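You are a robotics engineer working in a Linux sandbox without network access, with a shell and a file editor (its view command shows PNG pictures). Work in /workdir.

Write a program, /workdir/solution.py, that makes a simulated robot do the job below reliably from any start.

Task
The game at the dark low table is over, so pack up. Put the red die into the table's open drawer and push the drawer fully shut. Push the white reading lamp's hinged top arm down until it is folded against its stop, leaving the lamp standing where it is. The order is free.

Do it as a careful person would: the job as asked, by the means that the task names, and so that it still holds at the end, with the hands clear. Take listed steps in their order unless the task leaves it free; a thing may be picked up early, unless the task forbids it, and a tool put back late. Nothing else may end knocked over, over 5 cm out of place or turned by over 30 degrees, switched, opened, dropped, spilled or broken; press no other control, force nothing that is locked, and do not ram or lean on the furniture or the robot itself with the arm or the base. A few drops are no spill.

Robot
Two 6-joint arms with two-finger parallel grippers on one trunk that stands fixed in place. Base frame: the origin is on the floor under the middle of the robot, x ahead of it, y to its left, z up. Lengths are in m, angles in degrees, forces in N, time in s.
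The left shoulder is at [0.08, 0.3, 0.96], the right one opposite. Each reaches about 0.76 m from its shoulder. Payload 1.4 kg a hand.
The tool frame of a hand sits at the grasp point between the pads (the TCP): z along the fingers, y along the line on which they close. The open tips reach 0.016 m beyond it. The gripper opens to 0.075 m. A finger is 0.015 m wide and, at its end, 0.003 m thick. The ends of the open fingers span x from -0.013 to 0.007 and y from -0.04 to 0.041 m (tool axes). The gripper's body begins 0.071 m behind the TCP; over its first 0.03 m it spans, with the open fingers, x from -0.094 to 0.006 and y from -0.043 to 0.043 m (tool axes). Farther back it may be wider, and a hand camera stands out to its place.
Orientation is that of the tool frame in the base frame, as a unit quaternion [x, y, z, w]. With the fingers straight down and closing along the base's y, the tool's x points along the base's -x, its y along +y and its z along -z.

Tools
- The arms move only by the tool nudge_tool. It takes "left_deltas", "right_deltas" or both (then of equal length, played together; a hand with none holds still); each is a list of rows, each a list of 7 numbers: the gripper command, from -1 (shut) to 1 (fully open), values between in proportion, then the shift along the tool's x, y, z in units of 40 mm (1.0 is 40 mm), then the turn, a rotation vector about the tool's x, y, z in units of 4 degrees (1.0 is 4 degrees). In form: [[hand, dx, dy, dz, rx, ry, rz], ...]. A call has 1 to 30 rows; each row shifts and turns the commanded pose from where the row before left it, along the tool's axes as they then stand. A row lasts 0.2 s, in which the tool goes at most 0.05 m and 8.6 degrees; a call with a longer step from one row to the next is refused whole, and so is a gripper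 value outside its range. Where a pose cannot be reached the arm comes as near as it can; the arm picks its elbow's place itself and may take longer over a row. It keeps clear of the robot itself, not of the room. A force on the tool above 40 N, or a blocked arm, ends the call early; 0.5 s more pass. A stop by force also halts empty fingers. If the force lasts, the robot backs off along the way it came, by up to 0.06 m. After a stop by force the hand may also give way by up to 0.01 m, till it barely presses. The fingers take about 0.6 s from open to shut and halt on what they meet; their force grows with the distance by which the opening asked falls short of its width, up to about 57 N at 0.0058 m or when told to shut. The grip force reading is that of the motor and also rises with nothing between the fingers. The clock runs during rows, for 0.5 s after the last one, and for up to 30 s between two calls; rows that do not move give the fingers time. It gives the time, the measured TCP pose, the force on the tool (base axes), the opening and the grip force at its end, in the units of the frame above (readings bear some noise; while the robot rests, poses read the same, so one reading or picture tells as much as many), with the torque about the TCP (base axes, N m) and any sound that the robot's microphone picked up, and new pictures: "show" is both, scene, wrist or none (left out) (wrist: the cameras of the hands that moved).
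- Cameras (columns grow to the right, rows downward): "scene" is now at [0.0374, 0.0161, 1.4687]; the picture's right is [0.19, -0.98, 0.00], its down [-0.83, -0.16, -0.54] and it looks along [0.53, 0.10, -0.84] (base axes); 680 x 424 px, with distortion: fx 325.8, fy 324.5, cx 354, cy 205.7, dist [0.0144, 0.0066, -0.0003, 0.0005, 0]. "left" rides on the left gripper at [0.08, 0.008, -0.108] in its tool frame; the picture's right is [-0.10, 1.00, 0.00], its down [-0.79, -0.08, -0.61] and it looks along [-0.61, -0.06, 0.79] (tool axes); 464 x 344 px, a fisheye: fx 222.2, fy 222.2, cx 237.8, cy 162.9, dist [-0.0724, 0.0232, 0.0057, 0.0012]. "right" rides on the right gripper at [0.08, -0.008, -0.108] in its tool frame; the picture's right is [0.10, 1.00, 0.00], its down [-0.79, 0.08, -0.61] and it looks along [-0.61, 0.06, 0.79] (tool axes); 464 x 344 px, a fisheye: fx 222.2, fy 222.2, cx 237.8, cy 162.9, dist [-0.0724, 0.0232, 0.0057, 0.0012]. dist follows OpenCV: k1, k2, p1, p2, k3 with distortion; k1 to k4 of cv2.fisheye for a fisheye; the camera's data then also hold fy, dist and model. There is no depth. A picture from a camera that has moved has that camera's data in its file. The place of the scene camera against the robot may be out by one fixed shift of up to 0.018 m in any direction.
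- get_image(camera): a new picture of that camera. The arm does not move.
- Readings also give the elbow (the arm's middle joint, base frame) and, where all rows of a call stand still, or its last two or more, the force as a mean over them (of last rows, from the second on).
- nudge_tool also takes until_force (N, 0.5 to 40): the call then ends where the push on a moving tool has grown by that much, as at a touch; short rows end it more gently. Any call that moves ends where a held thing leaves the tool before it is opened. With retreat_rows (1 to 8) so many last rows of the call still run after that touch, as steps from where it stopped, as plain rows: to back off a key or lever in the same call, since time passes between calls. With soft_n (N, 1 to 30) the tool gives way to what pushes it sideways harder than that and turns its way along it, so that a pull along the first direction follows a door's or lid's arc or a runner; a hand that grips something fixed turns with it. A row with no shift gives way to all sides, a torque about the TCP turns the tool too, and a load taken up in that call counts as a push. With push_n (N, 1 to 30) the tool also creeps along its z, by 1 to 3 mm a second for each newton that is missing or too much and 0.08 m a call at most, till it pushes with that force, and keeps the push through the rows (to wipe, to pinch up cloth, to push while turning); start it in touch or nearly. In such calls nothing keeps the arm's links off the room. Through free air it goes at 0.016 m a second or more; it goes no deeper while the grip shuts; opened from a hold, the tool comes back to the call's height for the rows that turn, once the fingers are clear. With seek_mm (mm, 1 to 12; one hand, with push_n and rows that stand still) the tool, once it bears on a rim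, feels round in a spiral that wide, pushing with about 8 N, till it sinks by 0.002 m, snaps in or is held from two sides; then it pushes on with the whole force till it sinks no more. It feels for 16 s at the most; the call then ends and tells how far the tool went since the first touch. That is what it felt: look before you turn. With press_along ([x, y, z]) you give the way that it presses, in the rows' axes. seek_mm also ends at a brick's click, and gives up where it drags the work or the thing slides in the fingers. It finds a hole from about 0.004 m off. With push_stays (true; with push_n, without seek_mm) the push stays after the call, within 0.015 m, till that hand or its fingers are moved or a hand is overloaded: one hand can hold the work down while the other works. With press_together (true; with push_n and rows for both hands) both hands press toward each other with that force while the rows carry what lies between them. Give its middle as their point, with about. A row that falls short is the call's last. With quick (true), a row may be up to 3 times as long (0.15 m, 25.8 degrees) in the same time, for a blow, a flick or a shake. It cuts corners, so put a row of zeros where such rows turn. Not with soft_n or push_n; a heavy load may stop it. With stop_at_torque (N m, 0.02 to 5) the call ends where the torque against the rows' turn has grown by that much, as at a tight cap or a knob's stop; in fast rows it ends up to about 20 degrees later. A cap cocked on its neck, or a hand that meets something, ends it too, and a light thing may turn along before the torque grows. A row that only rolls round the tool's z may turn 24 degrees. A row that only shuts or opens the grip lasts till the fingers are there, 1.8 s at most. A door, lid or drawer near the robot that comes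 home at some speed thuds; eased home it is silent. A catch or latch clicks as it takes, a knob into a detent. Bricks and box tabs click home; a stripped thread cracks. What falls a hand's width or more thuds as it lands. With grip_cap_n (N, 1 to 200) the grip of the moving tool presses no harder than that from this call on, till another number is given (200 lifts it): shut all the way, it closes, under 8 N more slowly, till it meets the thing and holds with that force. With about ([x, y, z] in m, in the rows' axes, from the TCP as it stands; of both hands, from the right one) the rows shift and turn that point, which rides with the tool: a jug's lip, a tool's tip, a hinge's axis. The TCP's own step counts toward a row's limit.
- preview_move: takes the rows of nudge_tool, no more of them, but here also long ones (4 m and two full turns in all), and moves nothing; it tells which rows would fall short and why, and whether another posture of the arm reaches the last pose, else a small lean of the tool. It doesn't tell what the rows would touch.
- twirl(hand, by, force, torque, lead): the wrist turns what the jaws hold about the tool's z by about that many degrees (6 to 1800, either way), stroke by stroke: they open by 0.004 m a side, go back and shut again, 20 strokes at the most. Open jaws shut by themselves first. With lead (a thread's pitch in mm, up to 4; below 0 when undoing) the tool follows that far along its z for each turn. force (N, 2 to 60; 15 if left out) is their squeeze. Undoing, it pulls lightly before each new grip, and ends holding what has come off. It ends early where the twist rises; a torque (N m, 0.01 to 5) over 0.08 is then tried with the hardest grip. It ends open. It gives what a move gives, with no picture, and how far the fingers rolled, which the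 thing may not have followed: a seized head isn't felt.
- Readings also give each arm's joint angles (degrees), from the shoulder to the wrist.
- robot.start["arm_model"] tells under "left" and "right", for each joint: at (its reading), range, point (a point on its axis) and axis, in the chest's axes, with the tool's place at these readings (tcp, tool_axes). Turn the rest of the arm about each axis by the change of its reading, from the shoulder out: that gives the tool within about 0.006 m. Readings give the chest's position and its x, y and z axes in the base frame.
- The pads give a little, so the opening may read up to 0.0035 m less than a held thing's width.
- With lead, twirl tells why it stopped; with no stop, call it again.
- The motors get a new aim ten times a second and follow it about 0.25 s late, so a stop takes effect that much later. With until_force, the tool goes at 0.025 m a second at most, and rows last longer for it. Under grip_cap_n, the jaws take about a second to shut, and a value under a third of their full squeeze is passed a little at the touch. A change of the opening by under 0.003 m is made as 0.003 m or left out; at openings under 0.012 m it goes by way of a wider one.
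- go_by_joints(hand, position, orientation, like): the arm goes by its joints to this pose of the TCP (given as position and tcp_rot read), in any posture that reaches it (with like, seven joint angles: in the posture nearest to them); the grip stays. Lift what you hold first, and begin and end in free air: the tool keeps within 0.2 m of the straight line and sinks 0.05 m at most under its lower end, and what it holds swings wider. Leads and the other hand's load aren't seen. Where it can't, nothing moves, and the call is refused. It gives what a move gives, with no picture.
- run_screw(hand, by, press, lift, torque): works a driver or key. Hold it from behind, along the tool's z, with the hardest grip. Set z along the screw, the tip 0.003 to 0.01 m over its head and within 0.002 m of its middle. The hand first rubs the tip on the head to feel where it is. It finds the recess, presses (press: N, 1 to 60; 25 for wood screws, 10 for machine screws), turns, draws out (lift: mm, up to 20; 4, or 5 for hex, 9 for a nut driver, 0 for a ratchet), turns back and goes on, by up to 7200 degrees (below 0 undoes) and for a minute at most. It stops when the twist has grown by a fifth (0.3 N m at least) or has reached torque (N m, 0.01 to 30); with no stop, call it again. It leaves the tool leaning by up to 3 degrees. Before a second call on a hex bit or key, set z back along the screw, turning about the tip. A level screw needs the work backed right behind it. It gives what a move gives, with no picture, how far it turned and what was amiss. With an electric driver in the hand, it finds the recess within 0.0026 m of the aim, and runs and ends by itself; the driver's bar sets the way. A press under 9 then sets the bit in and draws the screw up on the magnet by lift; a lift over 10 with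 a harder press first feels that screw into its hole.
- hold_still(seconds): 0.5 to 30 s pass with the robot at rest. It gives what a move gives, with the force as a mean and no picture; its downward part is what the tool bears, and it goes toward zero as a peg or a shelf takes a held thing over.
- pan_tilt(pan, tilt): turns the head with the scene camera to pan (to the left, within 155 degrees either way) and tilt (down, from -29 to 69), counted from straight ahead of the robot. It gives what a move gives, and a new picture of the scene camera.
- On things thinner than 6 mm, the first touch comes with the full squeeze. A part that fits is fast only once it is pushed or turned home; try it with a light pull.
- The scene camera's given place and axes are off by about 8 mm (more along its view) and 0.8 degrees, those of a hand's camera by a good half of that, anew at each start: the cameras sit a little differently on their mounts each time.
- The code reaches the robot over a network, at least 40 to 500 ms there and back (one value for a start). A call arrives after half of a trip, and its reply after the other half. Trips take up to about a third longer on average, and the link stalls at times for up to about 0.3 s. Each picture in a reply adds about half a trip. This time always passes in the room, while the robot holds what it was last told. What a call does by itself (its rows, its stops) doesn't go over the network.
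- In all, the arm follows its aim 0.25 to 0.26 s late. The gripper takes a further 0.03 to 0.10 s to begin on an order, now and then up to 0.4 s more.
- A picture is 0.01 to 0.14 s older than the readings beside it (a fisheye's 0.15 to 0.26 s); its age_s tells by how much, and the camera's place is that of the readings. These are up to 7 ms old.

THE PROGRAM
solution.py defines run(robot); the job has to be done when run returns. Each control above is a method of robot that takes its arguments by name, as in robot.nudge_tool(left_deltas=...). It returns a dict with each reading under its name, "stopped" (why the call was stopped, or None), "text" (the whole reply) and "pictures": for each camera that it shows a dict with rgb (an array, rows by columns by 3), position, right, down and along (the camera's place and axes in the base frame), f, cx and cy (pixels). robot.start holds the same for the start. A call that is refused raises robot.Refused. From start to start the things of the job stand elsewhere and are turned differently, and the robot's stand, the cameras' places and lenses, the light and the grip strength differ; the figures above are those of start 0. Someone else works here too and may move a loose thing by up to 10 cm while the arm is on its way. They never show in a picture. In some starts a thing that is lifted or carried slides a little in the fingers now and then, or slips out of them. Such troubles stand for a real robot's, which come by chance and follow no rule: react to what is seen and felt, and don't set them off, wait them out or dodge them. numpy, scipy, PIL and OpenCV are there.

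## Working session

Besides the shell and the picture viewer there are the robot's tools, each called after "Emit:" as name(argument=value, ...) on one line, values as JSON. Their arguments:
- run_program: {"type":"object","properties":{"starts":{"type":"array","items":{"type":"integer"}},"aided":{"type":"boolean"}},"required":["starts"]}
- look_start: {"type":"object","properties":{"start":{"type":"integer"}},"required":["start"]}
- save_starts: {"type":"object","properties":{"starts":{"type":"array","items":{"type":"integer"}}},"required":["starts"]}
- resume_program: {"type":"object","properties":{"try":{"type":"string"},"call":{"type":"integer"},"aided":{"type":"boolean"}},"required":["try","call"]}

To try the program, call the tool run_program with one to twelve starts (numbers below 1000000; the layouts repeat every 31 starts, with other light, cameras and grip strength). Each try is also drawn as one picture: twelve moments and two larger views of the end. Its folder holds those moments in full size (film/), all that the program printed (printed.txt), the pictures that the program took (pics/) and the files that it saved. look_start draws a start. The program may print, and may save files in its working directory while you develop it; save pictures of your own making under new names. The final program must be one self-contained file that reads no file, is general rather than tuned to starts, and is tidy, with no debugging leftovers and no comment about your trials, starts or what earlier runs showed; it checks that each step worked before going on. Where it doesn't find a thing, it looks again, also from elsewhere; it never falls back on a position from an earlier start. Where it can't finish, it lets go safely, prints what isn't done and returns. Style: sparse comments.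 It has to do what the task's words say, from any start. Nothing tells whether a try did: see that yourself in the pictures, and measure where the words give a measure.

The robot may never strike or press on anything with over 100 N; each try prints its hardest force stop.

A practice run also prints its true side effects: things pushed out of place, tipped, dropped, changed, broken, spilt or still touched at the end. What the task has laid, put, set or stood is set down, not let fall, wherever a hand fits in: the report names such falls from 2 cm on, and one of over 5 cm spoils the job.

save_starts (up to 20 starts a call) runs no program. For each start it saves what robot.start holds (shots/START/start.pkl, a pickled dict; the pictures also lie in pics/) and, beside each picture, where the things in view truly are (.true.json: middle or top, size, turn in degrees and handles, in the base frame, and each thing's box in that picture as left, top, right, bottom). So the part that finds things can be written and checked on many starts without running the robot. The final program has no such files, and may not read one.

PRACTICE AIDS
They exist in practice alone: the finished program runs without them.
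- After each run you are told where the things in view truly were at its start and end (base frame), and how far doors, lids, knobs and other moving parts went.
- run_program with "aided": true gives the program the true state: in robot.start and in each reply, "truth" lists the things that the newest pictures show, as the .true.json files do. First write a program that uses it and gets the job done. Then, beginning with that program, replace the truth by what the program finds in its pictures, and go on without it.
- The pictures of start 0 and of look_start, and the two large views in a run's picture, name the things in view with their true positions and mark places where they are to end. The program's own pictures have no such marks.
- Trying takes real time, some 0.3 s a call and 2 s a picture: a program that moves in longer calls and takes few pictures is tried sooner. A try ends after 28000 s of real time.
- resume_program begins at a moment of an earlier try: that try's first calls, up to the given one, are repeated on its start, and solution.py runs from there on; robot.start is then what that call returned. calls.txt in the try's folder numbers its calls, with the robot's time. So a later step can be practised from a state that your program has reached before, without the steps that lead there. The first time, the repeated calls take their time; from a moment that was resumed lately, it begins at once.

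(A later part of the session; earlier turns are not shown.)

Emit:
run_program(starts=[0,7], aided=true)

```text
start 0: the program ran to its end; ended at 264 s after 199 calls; force stops 0; side effects: none; picture: runs/017_start0/film.png
truly, at the start (base frame, m): dice middle [0.554, 0.221, 0.763], turned 92.0 degrees; inside of the low table drawer top [0.624, -0.016, 0.673], turned -45.0 degrees; low table drawer middle [0.6, -0.039, 0.683], slid to 0.12 (shut 0.0, open 0.22); reading lamp head middle [0.722, -0.059, 1.047], turned to -0.0 degrees (shut -86.0, open 0.0); coaster middle [0.546, -0.008, 0.676], turned -45.0 degrees; cushion middle [0.543, 0.559, 0.564]; reading lamp key middle [0.716, -0.019, 0.776], slid to -0.0 (shut 0.0, open 0.001)
truly, at the end (base frame, m): dice middle [0.717, 0.005, 0.681], turned -157.0 degrees; low table drawer middle [0.685, 0.046, 0.683], slid to 0.0 (shut 0.0, open 0.22); reading lamp head middle [0.779, -0.001, 0.962], turned to -86.0 degrees (shut -86.0, open 0.0)
truly, parts that move: low table drawer slides from 0 (shut) to 220 (open) mm: 120 at the start, -0 to 120 on the way, 0 at the end; reading lamp head turns from -86 (shut) to 0 (open) degrees: -0 at the start, -86 to -0 on the way, -86 at the end; reading lamp key slides from 0 (shut) to 1 (open) mm: -0 at the start, -0 to -0 on the way, -0 at the end
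lamp [ 0.184 -0.099  1.047] 0.0 -0.0 | 
  gripped -0.0 [0. 0. 0.] yaw 0 tcp [-183.    0.    3.] q [ 10.  44.  28.  51.  30. -20.] dq [ 0. -0. -0.  0. -0.  0.]
  pushed -59.0 [ 1. -1.  0.] yaw -1 tcp [ -93.    4. -156.] q [ 15.  21.  23.  28.  28. -17.] dq [ 1. -4.  2.  5. -2.  2.]
  unloaded -59.3 [ 1. -1.  0.] yaw -1 tcp [ -92.    3. -153.] q [ 14.  21.  23.  29.  28. -17.] dq [ 0.  0.  1. -0. -0.  0.]
  opened -59.3 [ 1. -1.  0.] yaw -1 tcp [ -92.    2. -153.] q [ 14.  20.  22.  29.  28. -17.] dq [ 0.  0.  1. -0. -0.  0.]
lamp [ 0.184 -0.1    1.047] -1.0 -59.3 | 45.2 t1.5 L67 r180 49.3 t1.5 L73 r180 54.2 t1.5 L81 r181 58.4 t1.5 L80 r181 61.4 t1.5 L79 r182
  gripped -59.3 [-1.  1.  0.] yaw -0 tcp [ -96.    4. -142.] q [17. 23. 23. 33. 13. -8.] dq [ 0. -0. -0. -0. -0.  0.]
Trying again: stopped in row 2 (right hand): the arm was blocked; the commanded pose is now the measured one ([('fold_lamp', 610), ('fold_stroke', 599), ('move', 211)], ['68.6 t1.2 L86 r175', '71.5 t1.2 L84 r174', '74.9 t1.3 L83 r175', '78.6(77.4 p1) t1.3 L84 r174', '82.6(81.4 p1) t1.3 L74 r174', '86.4(85.2 p2) t1.3 L79 r174'])
lamp [ 0.185 -0.099  1.047] -1.0 -86.0 | 71.5 t1.2 L84 r174 74.9 t1.3 L83 r175 78.6(77.4 p1) t1.3 L84 r174 82.6(81.4 p1) t1.3 L74 r174 86.4(85.2 p2) t1.3 L79 r174
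die [0.177 0.217 0.763]
rest [-1.2  0.1  0.6]
die [0.045 0.131 0.763]
rest [2.8 0.9 7. ]
die [ 0.02  -0.051  0.681]
drawer 0.0 True -129:0N z0 -104:1N z-6 -102:6N z-7 -90:9N z7 -53:8N z1 -24:8N z1 8:8N z-1 20:11N z-1 21:16N z-0 21:16N z-0 21:18N z0 21:20N z1
True True True

start 7: the program ran to its end; ended at 302 s after 204 calls; force stops 0; side effects: none; picture: runs/017_start7/film.png
truly, at the start (base frame, m): dice middle [0.532, 0.301, 0.763], turned 162.0 degrees; inside of the low table drawer top [0.553, 0.126, 0.673], turned -45.0 degrees; low table drawer middle [0.53, 0.103, 0.683], slid to 0.12 (shut 0.0, open 0.22); reading lamp head middle [0.651, 0.083, 1.047], turned to -0.0 degrees (shut -86.0, open 0.0); coaster middle [0.475, 0.133, 0.676], turned -45.0 degrees; reading lamp key middle [0.645, 0.122, 0.776], slid to -0.0 (shut 0.0, open 0.001); reading lamp middle [0.693, 0.125, 0.905], turned -45.0 degrees; low table middle [0.778, 0.351, 0.632], turned -45.0 degrees
truly, at the end (base frame, m): dice middle [0.614, 0.129, 0.681], turned -140.0 degrees; low table drawer middle [0.615, 0.187, 0.683], slid to 0.0 (shut 0.0, open 0.22); reading lamp head middle [0.707, 0.14, 0.962], turned to -86.0 degrees (shut -86.0, open 0.0)
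truly, parts that move: low table drawer slides from 0 (shut) to 220 (open) mm: 120 at the start, -0 to 120 on the way, 0 at the end; reading lamp head turns from -86 (shut) to 0 (open) degrees: -0 at the start, -86 to -0 on the way, -86 at the end; reading lamp key slides from 0 (shut) to 1 (open) mm: -0 at the start, -0 to -0 on the way, -0 at the end
lamp [ 0.184 -0.1    1.047] 0.0 -0.0 | 
  gripped -0.1 [-1.  0.  0.] yaw 1 tcp [-183.    1.   11.] q [ 28.  44.  24.  58.  14. -10.] dq [-0. -1. -2.  1.  0.  0.]
  pushed -58.0 [-1.  0.  0.] yaw 1 tcp [ -96.    5. -146.] q [30. 24. 25. 31. 13. -9.] dq [ 0. -4.  1.  6. -1.  1.]
  unloaded -58.5 [-1.  0.  0.] yaw 1 tcp [ -95.    5. -143.] q [30. 25. 26. 29. 14. -9.] dq [ 0. -1. -2.  2. -0.  0.]
  opened -58.5 [-1.  0.  0.] yaw 1 tcp [ -96.    5. -141.] q [30. 25. 26. 30. 13. -9.] dq [ 0. -1. -1.  1. -0. -0.]
lamp [ 0.183 -0.1    1.047] 1.0 -58.5 | 47.8 t1.4 L63 r175 51.3 t1.4 L70 r175 54.9 t1.5 L79 r175 58.8 t1.5 L83 r175 61.6 t1.4 L82 r175
  gripped -58.5 [-1. -0.  0.] yaw 2 tcp [ -97.    0. -128.] q [31. 25. 23. 34. 10. -6.] dq [ 0. -0.  0. -0. -1.  0.]
  pushed -86.0 [9. 1. 1.] yaw -0 tcp [ -15.    7. -151.] q [ 32.   4.  14. -11.  11.  -1.] dq [ 0. -4.  1.  8. -1.  1.]
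  unloaded -86.0 [8. 1. 1.] yaw -1 tcp [ -17.    6. -156.] q [ 32.   4.  15. -10.  12.  -2.] dq [ 0. -0. -1. -1. -0.  0.]
  opened -86.0 [1. 1. 0.] yaw -1 tcp [ -16.    6. -153.] q [ 32.   4.  14. -10.  12.  -2.] dq [ 0. -0.  0. -1. -0.  0.]
lamp [ 0.184 -0.099  1.047] -1.0 -86.0 | 74.0 t1.2 L80 r163 77.6 t1.3 L81 r162 81.8(80.7 p-1) t1.2 L84 r162 86.3(85.3 p0) t1.2 L78 r162 89.8(86.0 p9) t1.2 L99 r151
die [0.168 0.139 0.763]
Trying again: the die has been moved ([('put_die', 669), ('pick', 620)], [])
die [0.232 0.211 0.763]
rest [1.  0.2 0.5]
die [-0.014 -0.041  0.681]
drawer 0.1198 False -129:0N z0 -105:1N z-10 -103:6N z-8 -103:6N z-8 -103:8N z-7 -103:10N z-6
drawer 0.0 True -131:0N z-1 -106:1N z-5 -104:6N z-6 -77:7N z16 -45:6N z2 -15:6N z0 14:6N z-7 22:11N z-9 21:9N z-9 22:11N z-9 22:12N z-8
True True True
```

```bash
cd /workdir; ls; ls dev runs; wc -l dev/*.py; cat dev/p1.py
```

```text
dev
pics
runs
shots
solution.py
start0
tab.py
dev:
aid1.py
aid2.py
aid3.py
aid4.py
aid5.py
aid6.py
aid7.py
aid8.py
aidbase.py
aideyes.py
arm0.py
ds.py
e1.py
lib0.py
mont.py
p1.py
p3.py
p4.py
plan.py
t1.py
t2.py
t3.py
t4.py
t5.py
t6.py
t7.py
t8.py
v1.py
v2.py

runs:
003_start1
004_start8
005_start8
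006_start1
006_start8
007_start8
008_start21
008_start52
009_start15
009_start26
009_start27
009_start39
009_start8
009_start83
010_start8
011_start15
012_start8
013_start0
013_start22
013_start3
013_start8
014_start0
015_start0
015_start8
016_start0
016_start8
017_start0
017_start7
  131 dev/aid1.py
   32 dev/aid2.py
   18 dev/aid3.py
   14 dev/aid4.py
   22 dev/aid5.py
   32 dev/aid6.py
   40 dev/aid7.py
   13 dev/aid8.py
   82 dev/aidbase.py
   48 dev/aideyes.py
   17 dev/arm0.py
   11 dev/ds.py
   21 dev/e1.py
   59 dev/lib0.py
   12 dev/mont.py
  331 dev/p1.py
  141 dev/p3.py
  206 dev/p4.py
  144 dev/plan.py
   10 dev/t1.py
   15 dev/t2.py
   27 dev/t3.py
   11 dev/t4.py
   10 dev/t5.py
   19 dev/t6.py
   26 dev/t7.py
   11 dev/t8.py
   18 dev/v1.py
   25 dev/v2.py
 1546 total
"""Pack up the low table: fold the lamp, put the die into the drawer, shut the drawer."""
import cv2
import numpy as np
from numpy import radians
from scipy import ndimage
from scipy.optimize import least_squares
from scipy.sparse.csgraph import dijkstra
from scipy.spatial.transform import Rotation

UP = np.array([0.0, 0.0, 1.0])


class Trouble(Exception):
    pass


def turn_z(angle):
    return Rotation.from_euler("z", angle).as_matrix()


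def grid(*ranges):
    return np.stack(np.meshgrid(*ranges, indexing="ij"), -1).reshape(-1, len(ranges))


class Box:
    def __init__(self, low, high, origin=np.zeros(3), axes=np.eye(3)):
        self.half = (np.array(high) - low) / 2
        self.centre = origin + axes @ (low + self.half)
        self.axes = axes

    def distance(self, points):
        d = abs((points - self.centre) @ self.axes) - self.half
        return np.linalg.norm(np.maximum(d, 0), axis=-1) + np.minimum(d.max(-1), 0)


# ---- The robot. A posture is (swing, upper arm's elevation, elbow, wrist pitch, wrist yaw, roll).

SIDE = {"left": 1, "right": -1}
UPPER, FORE, WRIST = 0.264, 0.2523, 0.0738
WRIST_TO_TCP = np.array([0.0433, 0.0, 0.1667])
LOWEST = radians([-140, -22, 8, -69, -80, -112])
HIGHEST = radians([140, 170, 155, 96, 80, 112])
STIFFNESS = np.array([80.0, 80.0, 80.0, 10.0, 10.0, 10.0])
MOST_LAG = 0.089
OPENING = 0.075
TIP = np.array([0.0, 0.0, 0.014])
CAMERA = np.array([0.08, 0.0, -0.108])
TRUNK = [Box([-.2, -.41, 0], [.16, .41, .895]), Box([-.2, -.12, 0], [.1, .12, 1.55])]


def tool_axes(heading, tilt, roll=0.0):
    """Fingers leaning by tilt from straight down toward heading."""
    angles = np.stack(np.broadcast_arrays(heading, np.pi - tilt, roll), -1)
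    return Rotation.from_euler("ZYZ", angles).as_matrix()


def forward(hand, q):
    """TCP, tool axes and the points (shoulder, elbow, wrist, hand's root) of postures q."""
    swing, up, bend, pitch, yaw, roll = np.atleast_2d(q).T[..., None]
    out = np.hstack([np.cos(swing), np.sin(swing), 0 * swing])
    left = np.cross(UP, out)

    def ray(angle):
        return out * np.cos(angle) + UP * np.sin(angle)

    shoulder = [0.06, 0.3 * SIDE[hand], 0.96] + 0.02 * out
    elbow = shoulder + UPPER * ray(up)
    wrist = elbow + FORE * ray(up - bend)
    ahead = ray(up - bend - pitch)
    root = wrist + WRIST * ahead
    z = ahead * np.cos(yaw) + left * np.sin(yaw)
    under = np.cross(left, ahead)
    x = under * np.cos(roll) + np.cross(z, under) * np.sin(roll)
    axes = np.stack([x, np.cross(z, x), z], -1)
    return root + axes @ WRIST_TO_TCP, axes, (shoulder, elbow, wrist, root)


def inverse(hand, tcp, axes):
    """Postures for tool poses; the elbow is straight where they are out of reach."""
    root = np.atleast_2d(tcp - axes @ WRIST_TO_TCP - [0.06, 0.3 * SIDE[hand], 0.96])
    axes = np.broadcast_to(axes, (len(root), 3, 3))
    swing = np.arctan2(root[:, 1], root[:, 0])
    out = np.c_[np.cos(swing), np.sin(swing), 0 * swing]
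    left = np.cross(UP, out)
    z = axes[:, :, 2]
    slope = np.arctan2((z * out).sum(1), -z[:, 2]) - np.pi / 2
    a = np.hypot(root[:, 0], root[:, 1]) - 0.02 - WRIST * np.cos(slope)
    b = root[:, 2] - WRIST * np.sin(slope)
    cosine = (a * a + b * b - UPPER ** 2 - FORE ** 2) / (2 * UPPER * FORE)
    bend = np.arccos(np.clip(cosine, -1, 1))
    up = np.arctan2(b, a) + np.arctan2(FORE * np.sin(bend), UPPER + FORE * np.cos(bend))
    under = out * np.sin(slope)[:, None] - UP * np.cos(slope)[:, None]
    roll = np.arctan2(-(axes[:, :, 1] * under).sum(1), (axes[:, :, 0] * under).sum(1))
    return np.c_[swing, up, bend, up - bend - slope, np.arcsin(np.clip((z * left).sum(1), -1, 1)), roll]


def joint_room(q):
    return np.minimum(q - LOWEST, HIGHEST - q).min(-1)


def loaded(hand, tcp, axes, force):
    """The pose to command so that the soft arm rests at this pose while its fingers push with force."""
    q = inverse(hand, tcp, axes)[0]
    places = forward(hand, q + np.vstack([np.zeros(6), 1e-5 * np.eye(6)]))[0]
    q = q + (places[1:] - places[0]) / 1e-5 @ force / STIFFNESS
    tcps, axes, _ = forward(hand, np.clip(q, LOWEST, HIGHEST))
    return tcps[0], axes[0]


def hand_balls(gap):
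    """Balls (x, y, z, radius in the tool frame) that fill the hand, the fingers' ends first."""
    finger = [(0, .002, .012, .004), (-.004, .003, -.002, .008), (-.003, .007, -.02, .01), (-.018, .004, -.022, .01),
              (-.006, .016, -.04, .012), (-.032, .012, -.042, .014), (-.006, .027, -.058, .013),
              (-.045, .025, -.058, .016), (-.08, .028, -.066, .013)]
    balls = [(x, s * (y + gap / 2), z, r) for x, y, z, r in finger for s in (1, -1)]
    balls += [(x, y, -.086, .018) for x in (-.008, -.044, -.08) for y in (-.03, 0, .03)]
    balls += [(-.043, 0, -.12, .032), (-.082, 0, -.118, .02), (.087, 0, -.119, .022), (.05, 0, -.125, .01),
              (.015, 0, -.13, .012)]
    return np.array(balls)


def clearance(hand, q, gap, boxes, first=0):
    """Least distance of each posture from the boxes, leaving out the balls before first."""
    tcp, axes, (shoulder, elbow, wrist, root) = forward(hand, q)
    balls = hand_balls(gap)[first:]
    links = [root, wrist] + [wrist + s * (elbow - wrist) for s in (.2, .4, .6, .8, 1)] + [(elbow + shoulder) / 2]
    centres = np.concatenate([tcp[:, None] + balls[:, :3] @ axes.transpose(0, 2, 1), np.stack(links, 1)], 1)
    radii = np.r_[balls[:, 3], .05, .05, .04, .04, .04, .045, .055, .04]
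    return np.min([(b.distance(centres) - radii).min(1) for b in boxes], 0)


def workable(hand, q, gap, room=0.12):
    return (joint_room(q) > room) & (clearance(hand, q, gap, TRUNK) > 0.008)


def between(a, b, step):
    return np.linspace(a, b, int(abs(b - a).max() / step) + 2)


def route(hand, start, goal, gap, boxes, margin):
    """Postures from start to goal that keep margin from the boxes (less near the ends if these are closer)."""
    ends = np.minimum(clearance(hand, [start, goal], gap, boxes) - 0.003, margin)
    trunk = min(clearance(hand, [start, goal], gap, TRUNK).min() - 0.003, 0.01)
    tips = forward(hand, [start, goal])[0]

    def free(q):
        near = np.linalg.norm(forward(hand, q)[0][:, None] - tips, axis=-1)
        need = np.minimum((ends + 0.15 * near).min(1), margin)
        return (clearance(hand, q, gap, boxes) > need) & (clearance(hand, q, gap, TRUNK) > trunk)

    rng = np.random.default_rng(0)
    for count in (0, 150, 500):
        nodes = start + rng.uniform(-.1, 1.1, (count, 1)) * (goal - start)
        nodes = nodes + rng.normal([0, .25, 0, 0, 0, 0], [.3, .35, .35, .35, .2, .15], (count, 6))
        nodes = np.clip(nodes, LOWEST + .1, HIGHEST - .1)
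        nodes = np.vstack([start, goal, nodes[free(nodes)] if count else nodes])
        cost = np.linalg.norm((nodes[:, None] - nodes) * [1, 1, .7, .5, .4, .3], axis=-1) + 0.1
        passed = set()
        for _ in range(600):
            total, before = dijkstra(cost, indices=0, return_predecessors=True)
            if np.isinf(total[1]):
                break
            way = [1]
            while way[0] != 0:
                way.insert(0, before[way[0]])
            for a, b in zip(way, way[1:]):
                if (a, b) not in passed and not free(between(nodes[a], nodes[b], .03)).all():
                    cost[a, b] = cost[b, a] = 0
                    break
                passed.add((a, b))
            else:
                return np.vstack([between(nodes[a], nodes[b], .08)[1:] for a, b in zip(way, way[1:])])
    raise Trouble("no free way for the arm")


class Arm:
    def __init__(self, robot, name):
        self.robot, self.name, self.gap = robot, name, OPENING
        self.read(robot.start)
        self.aim = self.tcp, self.axes

    def read(self, reply):
        self.tcp = np.array(reply[self.name + "_position"])
        self.axes = Rotation.from_quat(reply[self.name + "_tcp_rot"]).as_matrix()
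        self.width = reply[self.name + "_finger_gap"]
        self.joints = list(reply[self.name + "_joint angles"])

    def posture(self):
        return inverse(self.name, *self.aim)[0]

    def follow(self, tcps, axes, step=0.035, **options):
        rows, (place, frame) = [], self.aim
        for tcp, next_frame in zip(tcps, axes):
            turn = Rotation.from_matrix(frame.T @ next_frame).as_rotvec()
            n = int(max(np.linalg.norm(tcp - place) / step, np.linalg.norm(turn) / min(4 * step, 0.14))) + 1
            for _ in range(n):
                shift = frame.T @ (tcp - place) / n
                rows.append(np.r_[2 * self.gap / OPENING - 1, shift / 0.04, np.degrees(turn / n) / 4].tolist())
                frame = frame @ Rotation.from_rotvec(turn / n).as_matrix()
            place = tcp
        for i in range(0, len(rows), 30):
            reply = self.robot.nudge_tool(**{self.name + "_deltas": rows[i:i + 30]}, **options)
            self.read(reply)
            if reply["stopped"] or "out of reach" in reply["text"]:
                self.aim = self.tcp, self.axes
                raise Trouble(reply["stopped"] or "out of the arm's reach")
        self.aim = place, Rotation.from_matrix(frame).as_matrix()

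    def move(self, tcp, axes=None, step=0.02):
        q = inverse(self.name, tcp, self.aim[1] if axes is None else axes)
        self.follow(*forward(self.name, np.clip(q, LOWEST, HIGHEST))[:2], step)

    def correct(self, tcp, axes, step=0.01):
        """Shift the command by what the measured pose lacks."""
        turn = Rotation.from_matrix(axes @ self.axes.T).as_rotvec()
        self.move(self.aim[0] + tcp - self.tcp, Rotation.from_rotvec(0.5 * turn).as_matrix() @ self.aim[1], step)

    def settle(self, tcp, axes, within=0.002):
        for _ in range(5):
            if np.linalg.norm(tcp - self.tcp) < within:
                break
            self.correct(tcp, axes)

    def sink(self, tcp, axes, spare=0.015):
        """Lower the tool toward tcp, and at most spare beyond it, until it rests on something."""
        short = 0.0
        while short < 0.005:
            before = self.tcp[2]
            if before < tcp[2] - spare:
                raise Trouble("nothing to rest on")
            step = np.clip(before - tcp[2] - 0.012, 0.004, 0.02)
            self.correct(np.r_[tcp[:2], before - step], axes)
            short = max(short + step - (before - self.tcp[2]) - 0.0005, 0.0)
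            if self.tcp[2] > tcp[2] + spare:
                if short > 0.025:
                    raise Trouble("something is in the way")
                short = min(short, 0.0049) if before - self.tcp[2] > 0.3 * step else short

    def grip(self, gap, force=200):
        self.gap = gap
        for _ in range(2):
            self.follow([self.aim[0]], [self.aim[1]], grip_cap_n=force)

    def travel(self, goal, boxes, margin=0.045):
        self.follow(*forward(self.name, route(self.name, self.posture(), goal, self.gap, boxes, margin))[:2])

    def rest_posture(self):
        swing = radians(55) * SIDE[self.name]
        place = np.array([.06, .3 * SIDE[self.name], .98]) + turn_z(swing)[:, 0] * .24
        return inverse(self.name, place, tool_axes(swing, 0))[0]

    def stow(self):
        """Draw the hand in toward the shoulder, then swing it out of the view."""
        swing = self.posture()[0]
        self.move(np.array([.06, .3 * SIDE[self.name], .93]) + turn_z(swing)[:, 0] * .2, tool_axes(swing, 0), .03)
        self.follow(*forward(self.name, between(self.posture(), self.rest_posture(), .12)[1:])[:2])
        self.restate()

    def restate(self):
        """Give the commanded pose outright, so that the rows that follow start from a known one."""
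        tcp, axes = self.aim
        self.read(self.robot.go_by_joints(hand=self.name, position=tcp.tolist(), like=self.joints,
                                          orientation=Rotation.from_matrix(axes).as_quat().tolist()))

    def picture(self):
        self.read(self.robot.hold_still(seconds=0.5))
        return self.robot.get_image(camera=self.name)["pictures"][self.name]


# ---- The things. The table's frame has its origin under the middle of the top's front edge and x into the table.

TOP, DRAWER_FLOOR, DRAWER_FACE, DIE = 0.755, 0.673, 0.02, 0.016
PIVOT, FOLDED = 1.047, radians(86)


class Table:
    def __init__(self, x, y, yaw, out):
        self.origin, self.yaw, self.out = np.array([x, y, 0.0]), yaw, out

    @property
    def axes(self):
        return turn_z(self.yaw)

    def world(self, points):
        return self.origin + points @ self.axes.T

    def local(self, points):
        return (points - self.origin) @ self.axes

    def boxes(self):
        """The table, and the bed with its cushions and rails around it."""
        spans = [([-.003, -.235, .73], [.76, .235, TOP]), ([.025, -.22, .5], [.74, .22, .73]),
                 ([-.25, -2, 0], [1, 2, .54]), ([-.2, .25, 0], [1, 2, .67]), ([-.2, -2, 0], [1, -.25, .67]),
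                 ([-.22, -2, 0], [1, -.42, .8])]
        return [Box(low, high, self.origin, self.axes) for low, high in spans]

    def drawer_boxes(self):
        spans = [([0, -.185, .66], [.013, .185, .72]), ([0, -.145, .66], [.28, -.13, .715]),
                 ([0, .13, .66], [.28, .145, .715]), ([-.03, .15, .68], [0, .17, .705]),
                 ([-.03, -.17, .68], [0, -.15, .705])]
        face = self.world(np.array([DRAWER_FACE - self.out, 0, 0]))
        return [Box(low, high, face, self.axes) for low, high in spans]


class Lamp:
    """Stands in the table's frame; its own x runs from the level head's end to the hinge."""

    def __init__(self, table, x, y, turn, angle):
        self.table, self.place, self.turn, self.angle = table, np.array([x, y, PIVOT]), turn, angle

    @property
    def pivot(self):
        return self.table.world(self.place)

    @property
    def yaw(self):
        return self.table.yaw + self.turn

    def on_head(self, radius, angle):
        return self.pivot - radius * turn_z(self.yaw) @ [np.cos(angle), 0, np.sin(angle)]

    def angle_of(self, point):
        x, _, z = (self.pivot - point) @ turn_z(self.yaw)
        return np.arctan2(z, x)

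    def boxes(self):
        axes = turn_z(self.yaw)
        head = axes @ Rotation.from_euler("y", -self.angle).as_matrix()
        return [Box([-.2, -.019, -.007], [.01, .019, .007], self.pivot, head),
                Box([.005, -.015, -.29], [.025, .015, .01], self.pivot, axes),
                Box([-.092, -.06, -.292], [.038, .06, -.27], self.pivot, axes)]
```

```bash
cd /workdir; cat dev/p3.py
```

```text
# ---- Plans

HOLD_AT, HALFWAY, CARRY = 0.176, radians(60), 0.018
FEET = np.r_[np.arange(0.04, -0.06, -0.01), np.arange(-0.06, -0.3, -0.02)]
ON_HEAD = np.array([0.0, 0.0, 0.008])
ON_DIE = np.array([-0.002, 0.0, 0.008])


def cheapest(options):
    options = [option for option in options if np.isfinite(option[0])]
    if not options:
        raise Trouble("no arm reaches it")
    return min(options, key=lambda option: option[0])[1:]


def plan_fold(arms, lamp, end):
    """The arm, its heading, and the least tilt of its fingers at each angle of the lamp's head."""
    angles = np.linspace(lamp.angle, end, 12)
    tilts = radians(np.arange(25.0, 93.0))
    angle, tilt = grid(angles, tilts).T
    points = np.array([lamp.on_head(HOLD_AT, a) for a in angles]).repeat(len(tilts), 0)
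    options = []
    for arm in arms:
        for aside in radians([0, -4, 4, -8, 8, -12, 12, -17, 17, -22, 22]):
            axes = tool_axes(lamp.yaw + aside, tilt)
            q = inverse(arm.name, points - axes @ ON_HEAD, axes)
            good = (tilt > angle - radians(22)) & workable(arm.name, q, 0.035, 0.03)
            cost = tilt + 1.2 * np.maximum(radians(24) - q[:, 2], 0) + 0.5 * abs(q[:, 4])
            cost += 5 * np.maximum(0.12 - joint_room(q), 0)
            cost = np.where(good, cost, np.inf).reshape(len(angles), -1)
            total = 2.5 * abs(aside) + cost[-1].min() + 0.4 * cost.min(1).mean()
            options.append((total, arm, lamp.yaw + aside, angles, tilts[cost.argmin(1)]))
    return cheapest(options)


def fold_load(lamp, angle, torque, foot):
    """The force at the grip that has this torque about the hinge and aims at the base, foot ahead of the hinge."""
    grip = HOLD_AT * np.array([np.cos(angle), -np.sin(angle)])
    line = np.array([foot, TOP - PIVOT]) - grip
    ahead, up = line * torque / (grip[1] * line[0] - grip[0] * line[1])
    return turn_z(lamp.yaw) @ [-ahead, 0, up]


def plan_lamp_view(arm, lamp, boxes):
    """A posture from which the hand's camera looks down on the whole lamp."""
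    aside, back, high, tilt = grid(radians(np.arange(-45, 46, 15)), np.arange(-.02, .25, .03),
                                   np.arange(0, .15, .025), radians(np.arange(15, 65, 5))).T
    axes = tool_axes(lamp.yaw + aside, tilt)
    grip = lamp.on_head(HOLD_AT, lamp.angle)
    tcp = grip - back[:, None] * turn_z(lamp.yaw + aside)[:, :, 0] + high[:, None] * UP
    q = inverse(arm.name, tcp, axes)
    good = workable(arm.name, q, OPENING, 0.08) & (clearance(arm.name, q, OPENING, boxes) > 0.045)
    steep = []
    for point in lamp.on_head(0.1, lamp.angle), lamp.on_head(0.09, 0) * [1, 1, 0] + TOP * UP:
        sight = point - tcp - axes @ CAMERA
        steep.append(np.arccos(-sight[:, 2] / np.linalg.norm(sight, axis=1)))
    cost = 0.6 * steep[0] + 0.2 * abs(aside) + np.linalg.norm(tcp - grip, axis=1)
    cost += 3 * np.maximum(tilt - steep[1], 0) + 3 * np.maximum(steep[0] - tilt - radians(45), 0)
    return cheapest(zip(np.where(good, cost, np.inf), q))[0]


def plan_pick(arm, die, boxes):
    toward = np.arctan2(die[1] - 0.3 * SIDE[arm.name], die[0] - 0.06)
    aside, tilt = grid(radians(np.arange(-90, 91, 10)), radians(np.arange(0, 50, 4))).T
    axes = tool_axes(toward + aside, tilt)
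    cost = abs(tilt - radians(8)) + 0.1 * abs(aside)
    for rise in (0.0, 0.03, 0.07):
        q = inverse(arm.name, die + rise * UP - axes @ ON_DIE, axes)
        room = clearance(arm.name, q, 0.05, boxes)
        cost += 15 * np.maximum(0.03 - room, 0)
        cost[~workable(arm.name, q, 0.05, 0.15) | (room < 0.004)] = np.inf
    return cost.min(), axes[cost.argmin()]


def plan_place(arm, table, side, boxes):
    """Where in the drawer the die goes, and how the hand stands for it."""
    x, y, aside, tilt, roll = grid(np.arange(-.06, -.02, .006), side * np.array([.015, .04, .07]),
                                   radians(np.arange(-60, 61, 15)), radians(np.arange(25, 61, 5)),
                                   radians(np.arange(-45, 46, 15))).T
    axes = tool_axes(table.yaw + aside, tilt, roll)
    spots = table.world(np.c_[x, y, 0 * x + DRAWER_FLOOR + DIE / 2])
    cost = 0.1 * abs(aside) + 0.3 * abs(roll) + 3 * abs(abs(y) - 0.055)
    room = np.full(len(x), 0.016)
    for rise in (0.0, 0.04, 0.08, 0.11):
        q = inverse(arm.name, spots + rise * UP - axes @ ON_DIE, axes)
        good = (joint_room(q) > 0.12) & (room > 0)
        good[good] = workable(arm.name, q[good], 0.03)
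        room[good] = np.minimum(room[good], clearance(arm.name, q[good], 0.03, boxes))
        room[~good] = 0
    cost = np.where(room > 0, cost + 60 * (0.016 - room), np.inf)
    return cost.min(), spots[cost.argmin()], axes[cost.argmin()]


def push_pose(table, x, y, aside, roll, first, last):
    """The hand with its fingers' end at x before the drawer; it levels out to get under the table's edge."""
    tilt = first + (last - first) * np.clip((x + 0.09) / (DRAWER_FACE + 0.09), 0, 1)
    axes = tool_axes(table.yaw + aside, tilt, roll)
    return table.world(np.stack(np.broadcast_arrays(x, y, 0.683), -1)) - axes @ TIP, axes


def plan_push(arms, table, boxes):
    choices = grid([-.1, -.05, 0, .05, .1], radians(np.arange(-45, 46, 15)), radians([-100, -80, 80, 100]),
                   radians([20, 30, 45, 60, 75]), radians([55, 62, 68, 75, 82]))
    options = []
    for arm in arms:
        ways, room = choices, np.full(len(choices), 0.012)
        for x in np.linspace(DRAWER_FACE + 0.004, DRAWER_FACE - table.out - 0.035, 6):
            q = inverse(arm.name, *push_pose(table, x, *ways.T))
            good = joint_room(q) > 0.15
            good[good] = workable(arm.name, q[good], 0)
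            ways, room = ways[good], np.minimum(room[good], clearance(arm.name, q[good], 0, boxes, 6))
        y, aside, _, first, last = ways.T
        cost = 0.004 * abs(aside) + 0.003 * abs(last - first) + 0.01 * abs(y) - room
        options += [(c, arm, way) for c, way in zip(np.where(room > 0, cost, np.inf), ways)]
    return cheapest(options)


def plan_relay(arm, arms, table, boxes):
    """A place on the top that both hands reach."""
    spots = table.world(grid([0.04, 0.08], [0.03, 0.08, 0.13], [TOP + DIE / 2]))
    spot = cheapest([(sum(plan_pick(a, s, boxes)[0] for a in arms), s) for s in spots])[0]
    return spot, plan_pick(arm, spot, boxes)[1]


def plan_carry(arm, table, goal, axes, boxes):
    """Level steps to goal, straight or by way of the table's front."""
    turn = Rotation.from_matrix(axes @ arm.axes.T).as_rotvec()
    _, y, z = table.local(arm.tcp)
    options = []
    for detour, via in enumerate([(arm.tcp + goal) / 2, table.world(np.array([table.local(goal)[0], y, z]))]):
        tcps = np.vstack([between(arm.tcp, via, 0.05)[1:], between(via, goal, 0.05)[1:]])
        for hurry in (1, 0.5, 2):
            share = np.linspace(0, 1, len(tcps) + 1)[1:, None] ** hurry
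            frames = Rotation.from_rotvec(share * turn).as_matrix() @ arm.axes
            q = inverse(arm.name, tcps, frames)
            room = min(clearance(arm.name, q, DIE, boxes).min(), 0.03)
            if workable(arm.name, q, DIE, 0.03).all() and room > 0:
                options.append((0.003 * detour + 0.001 * (hurry != 1) - room, tcps, frames))
    return cheapest(options)
```

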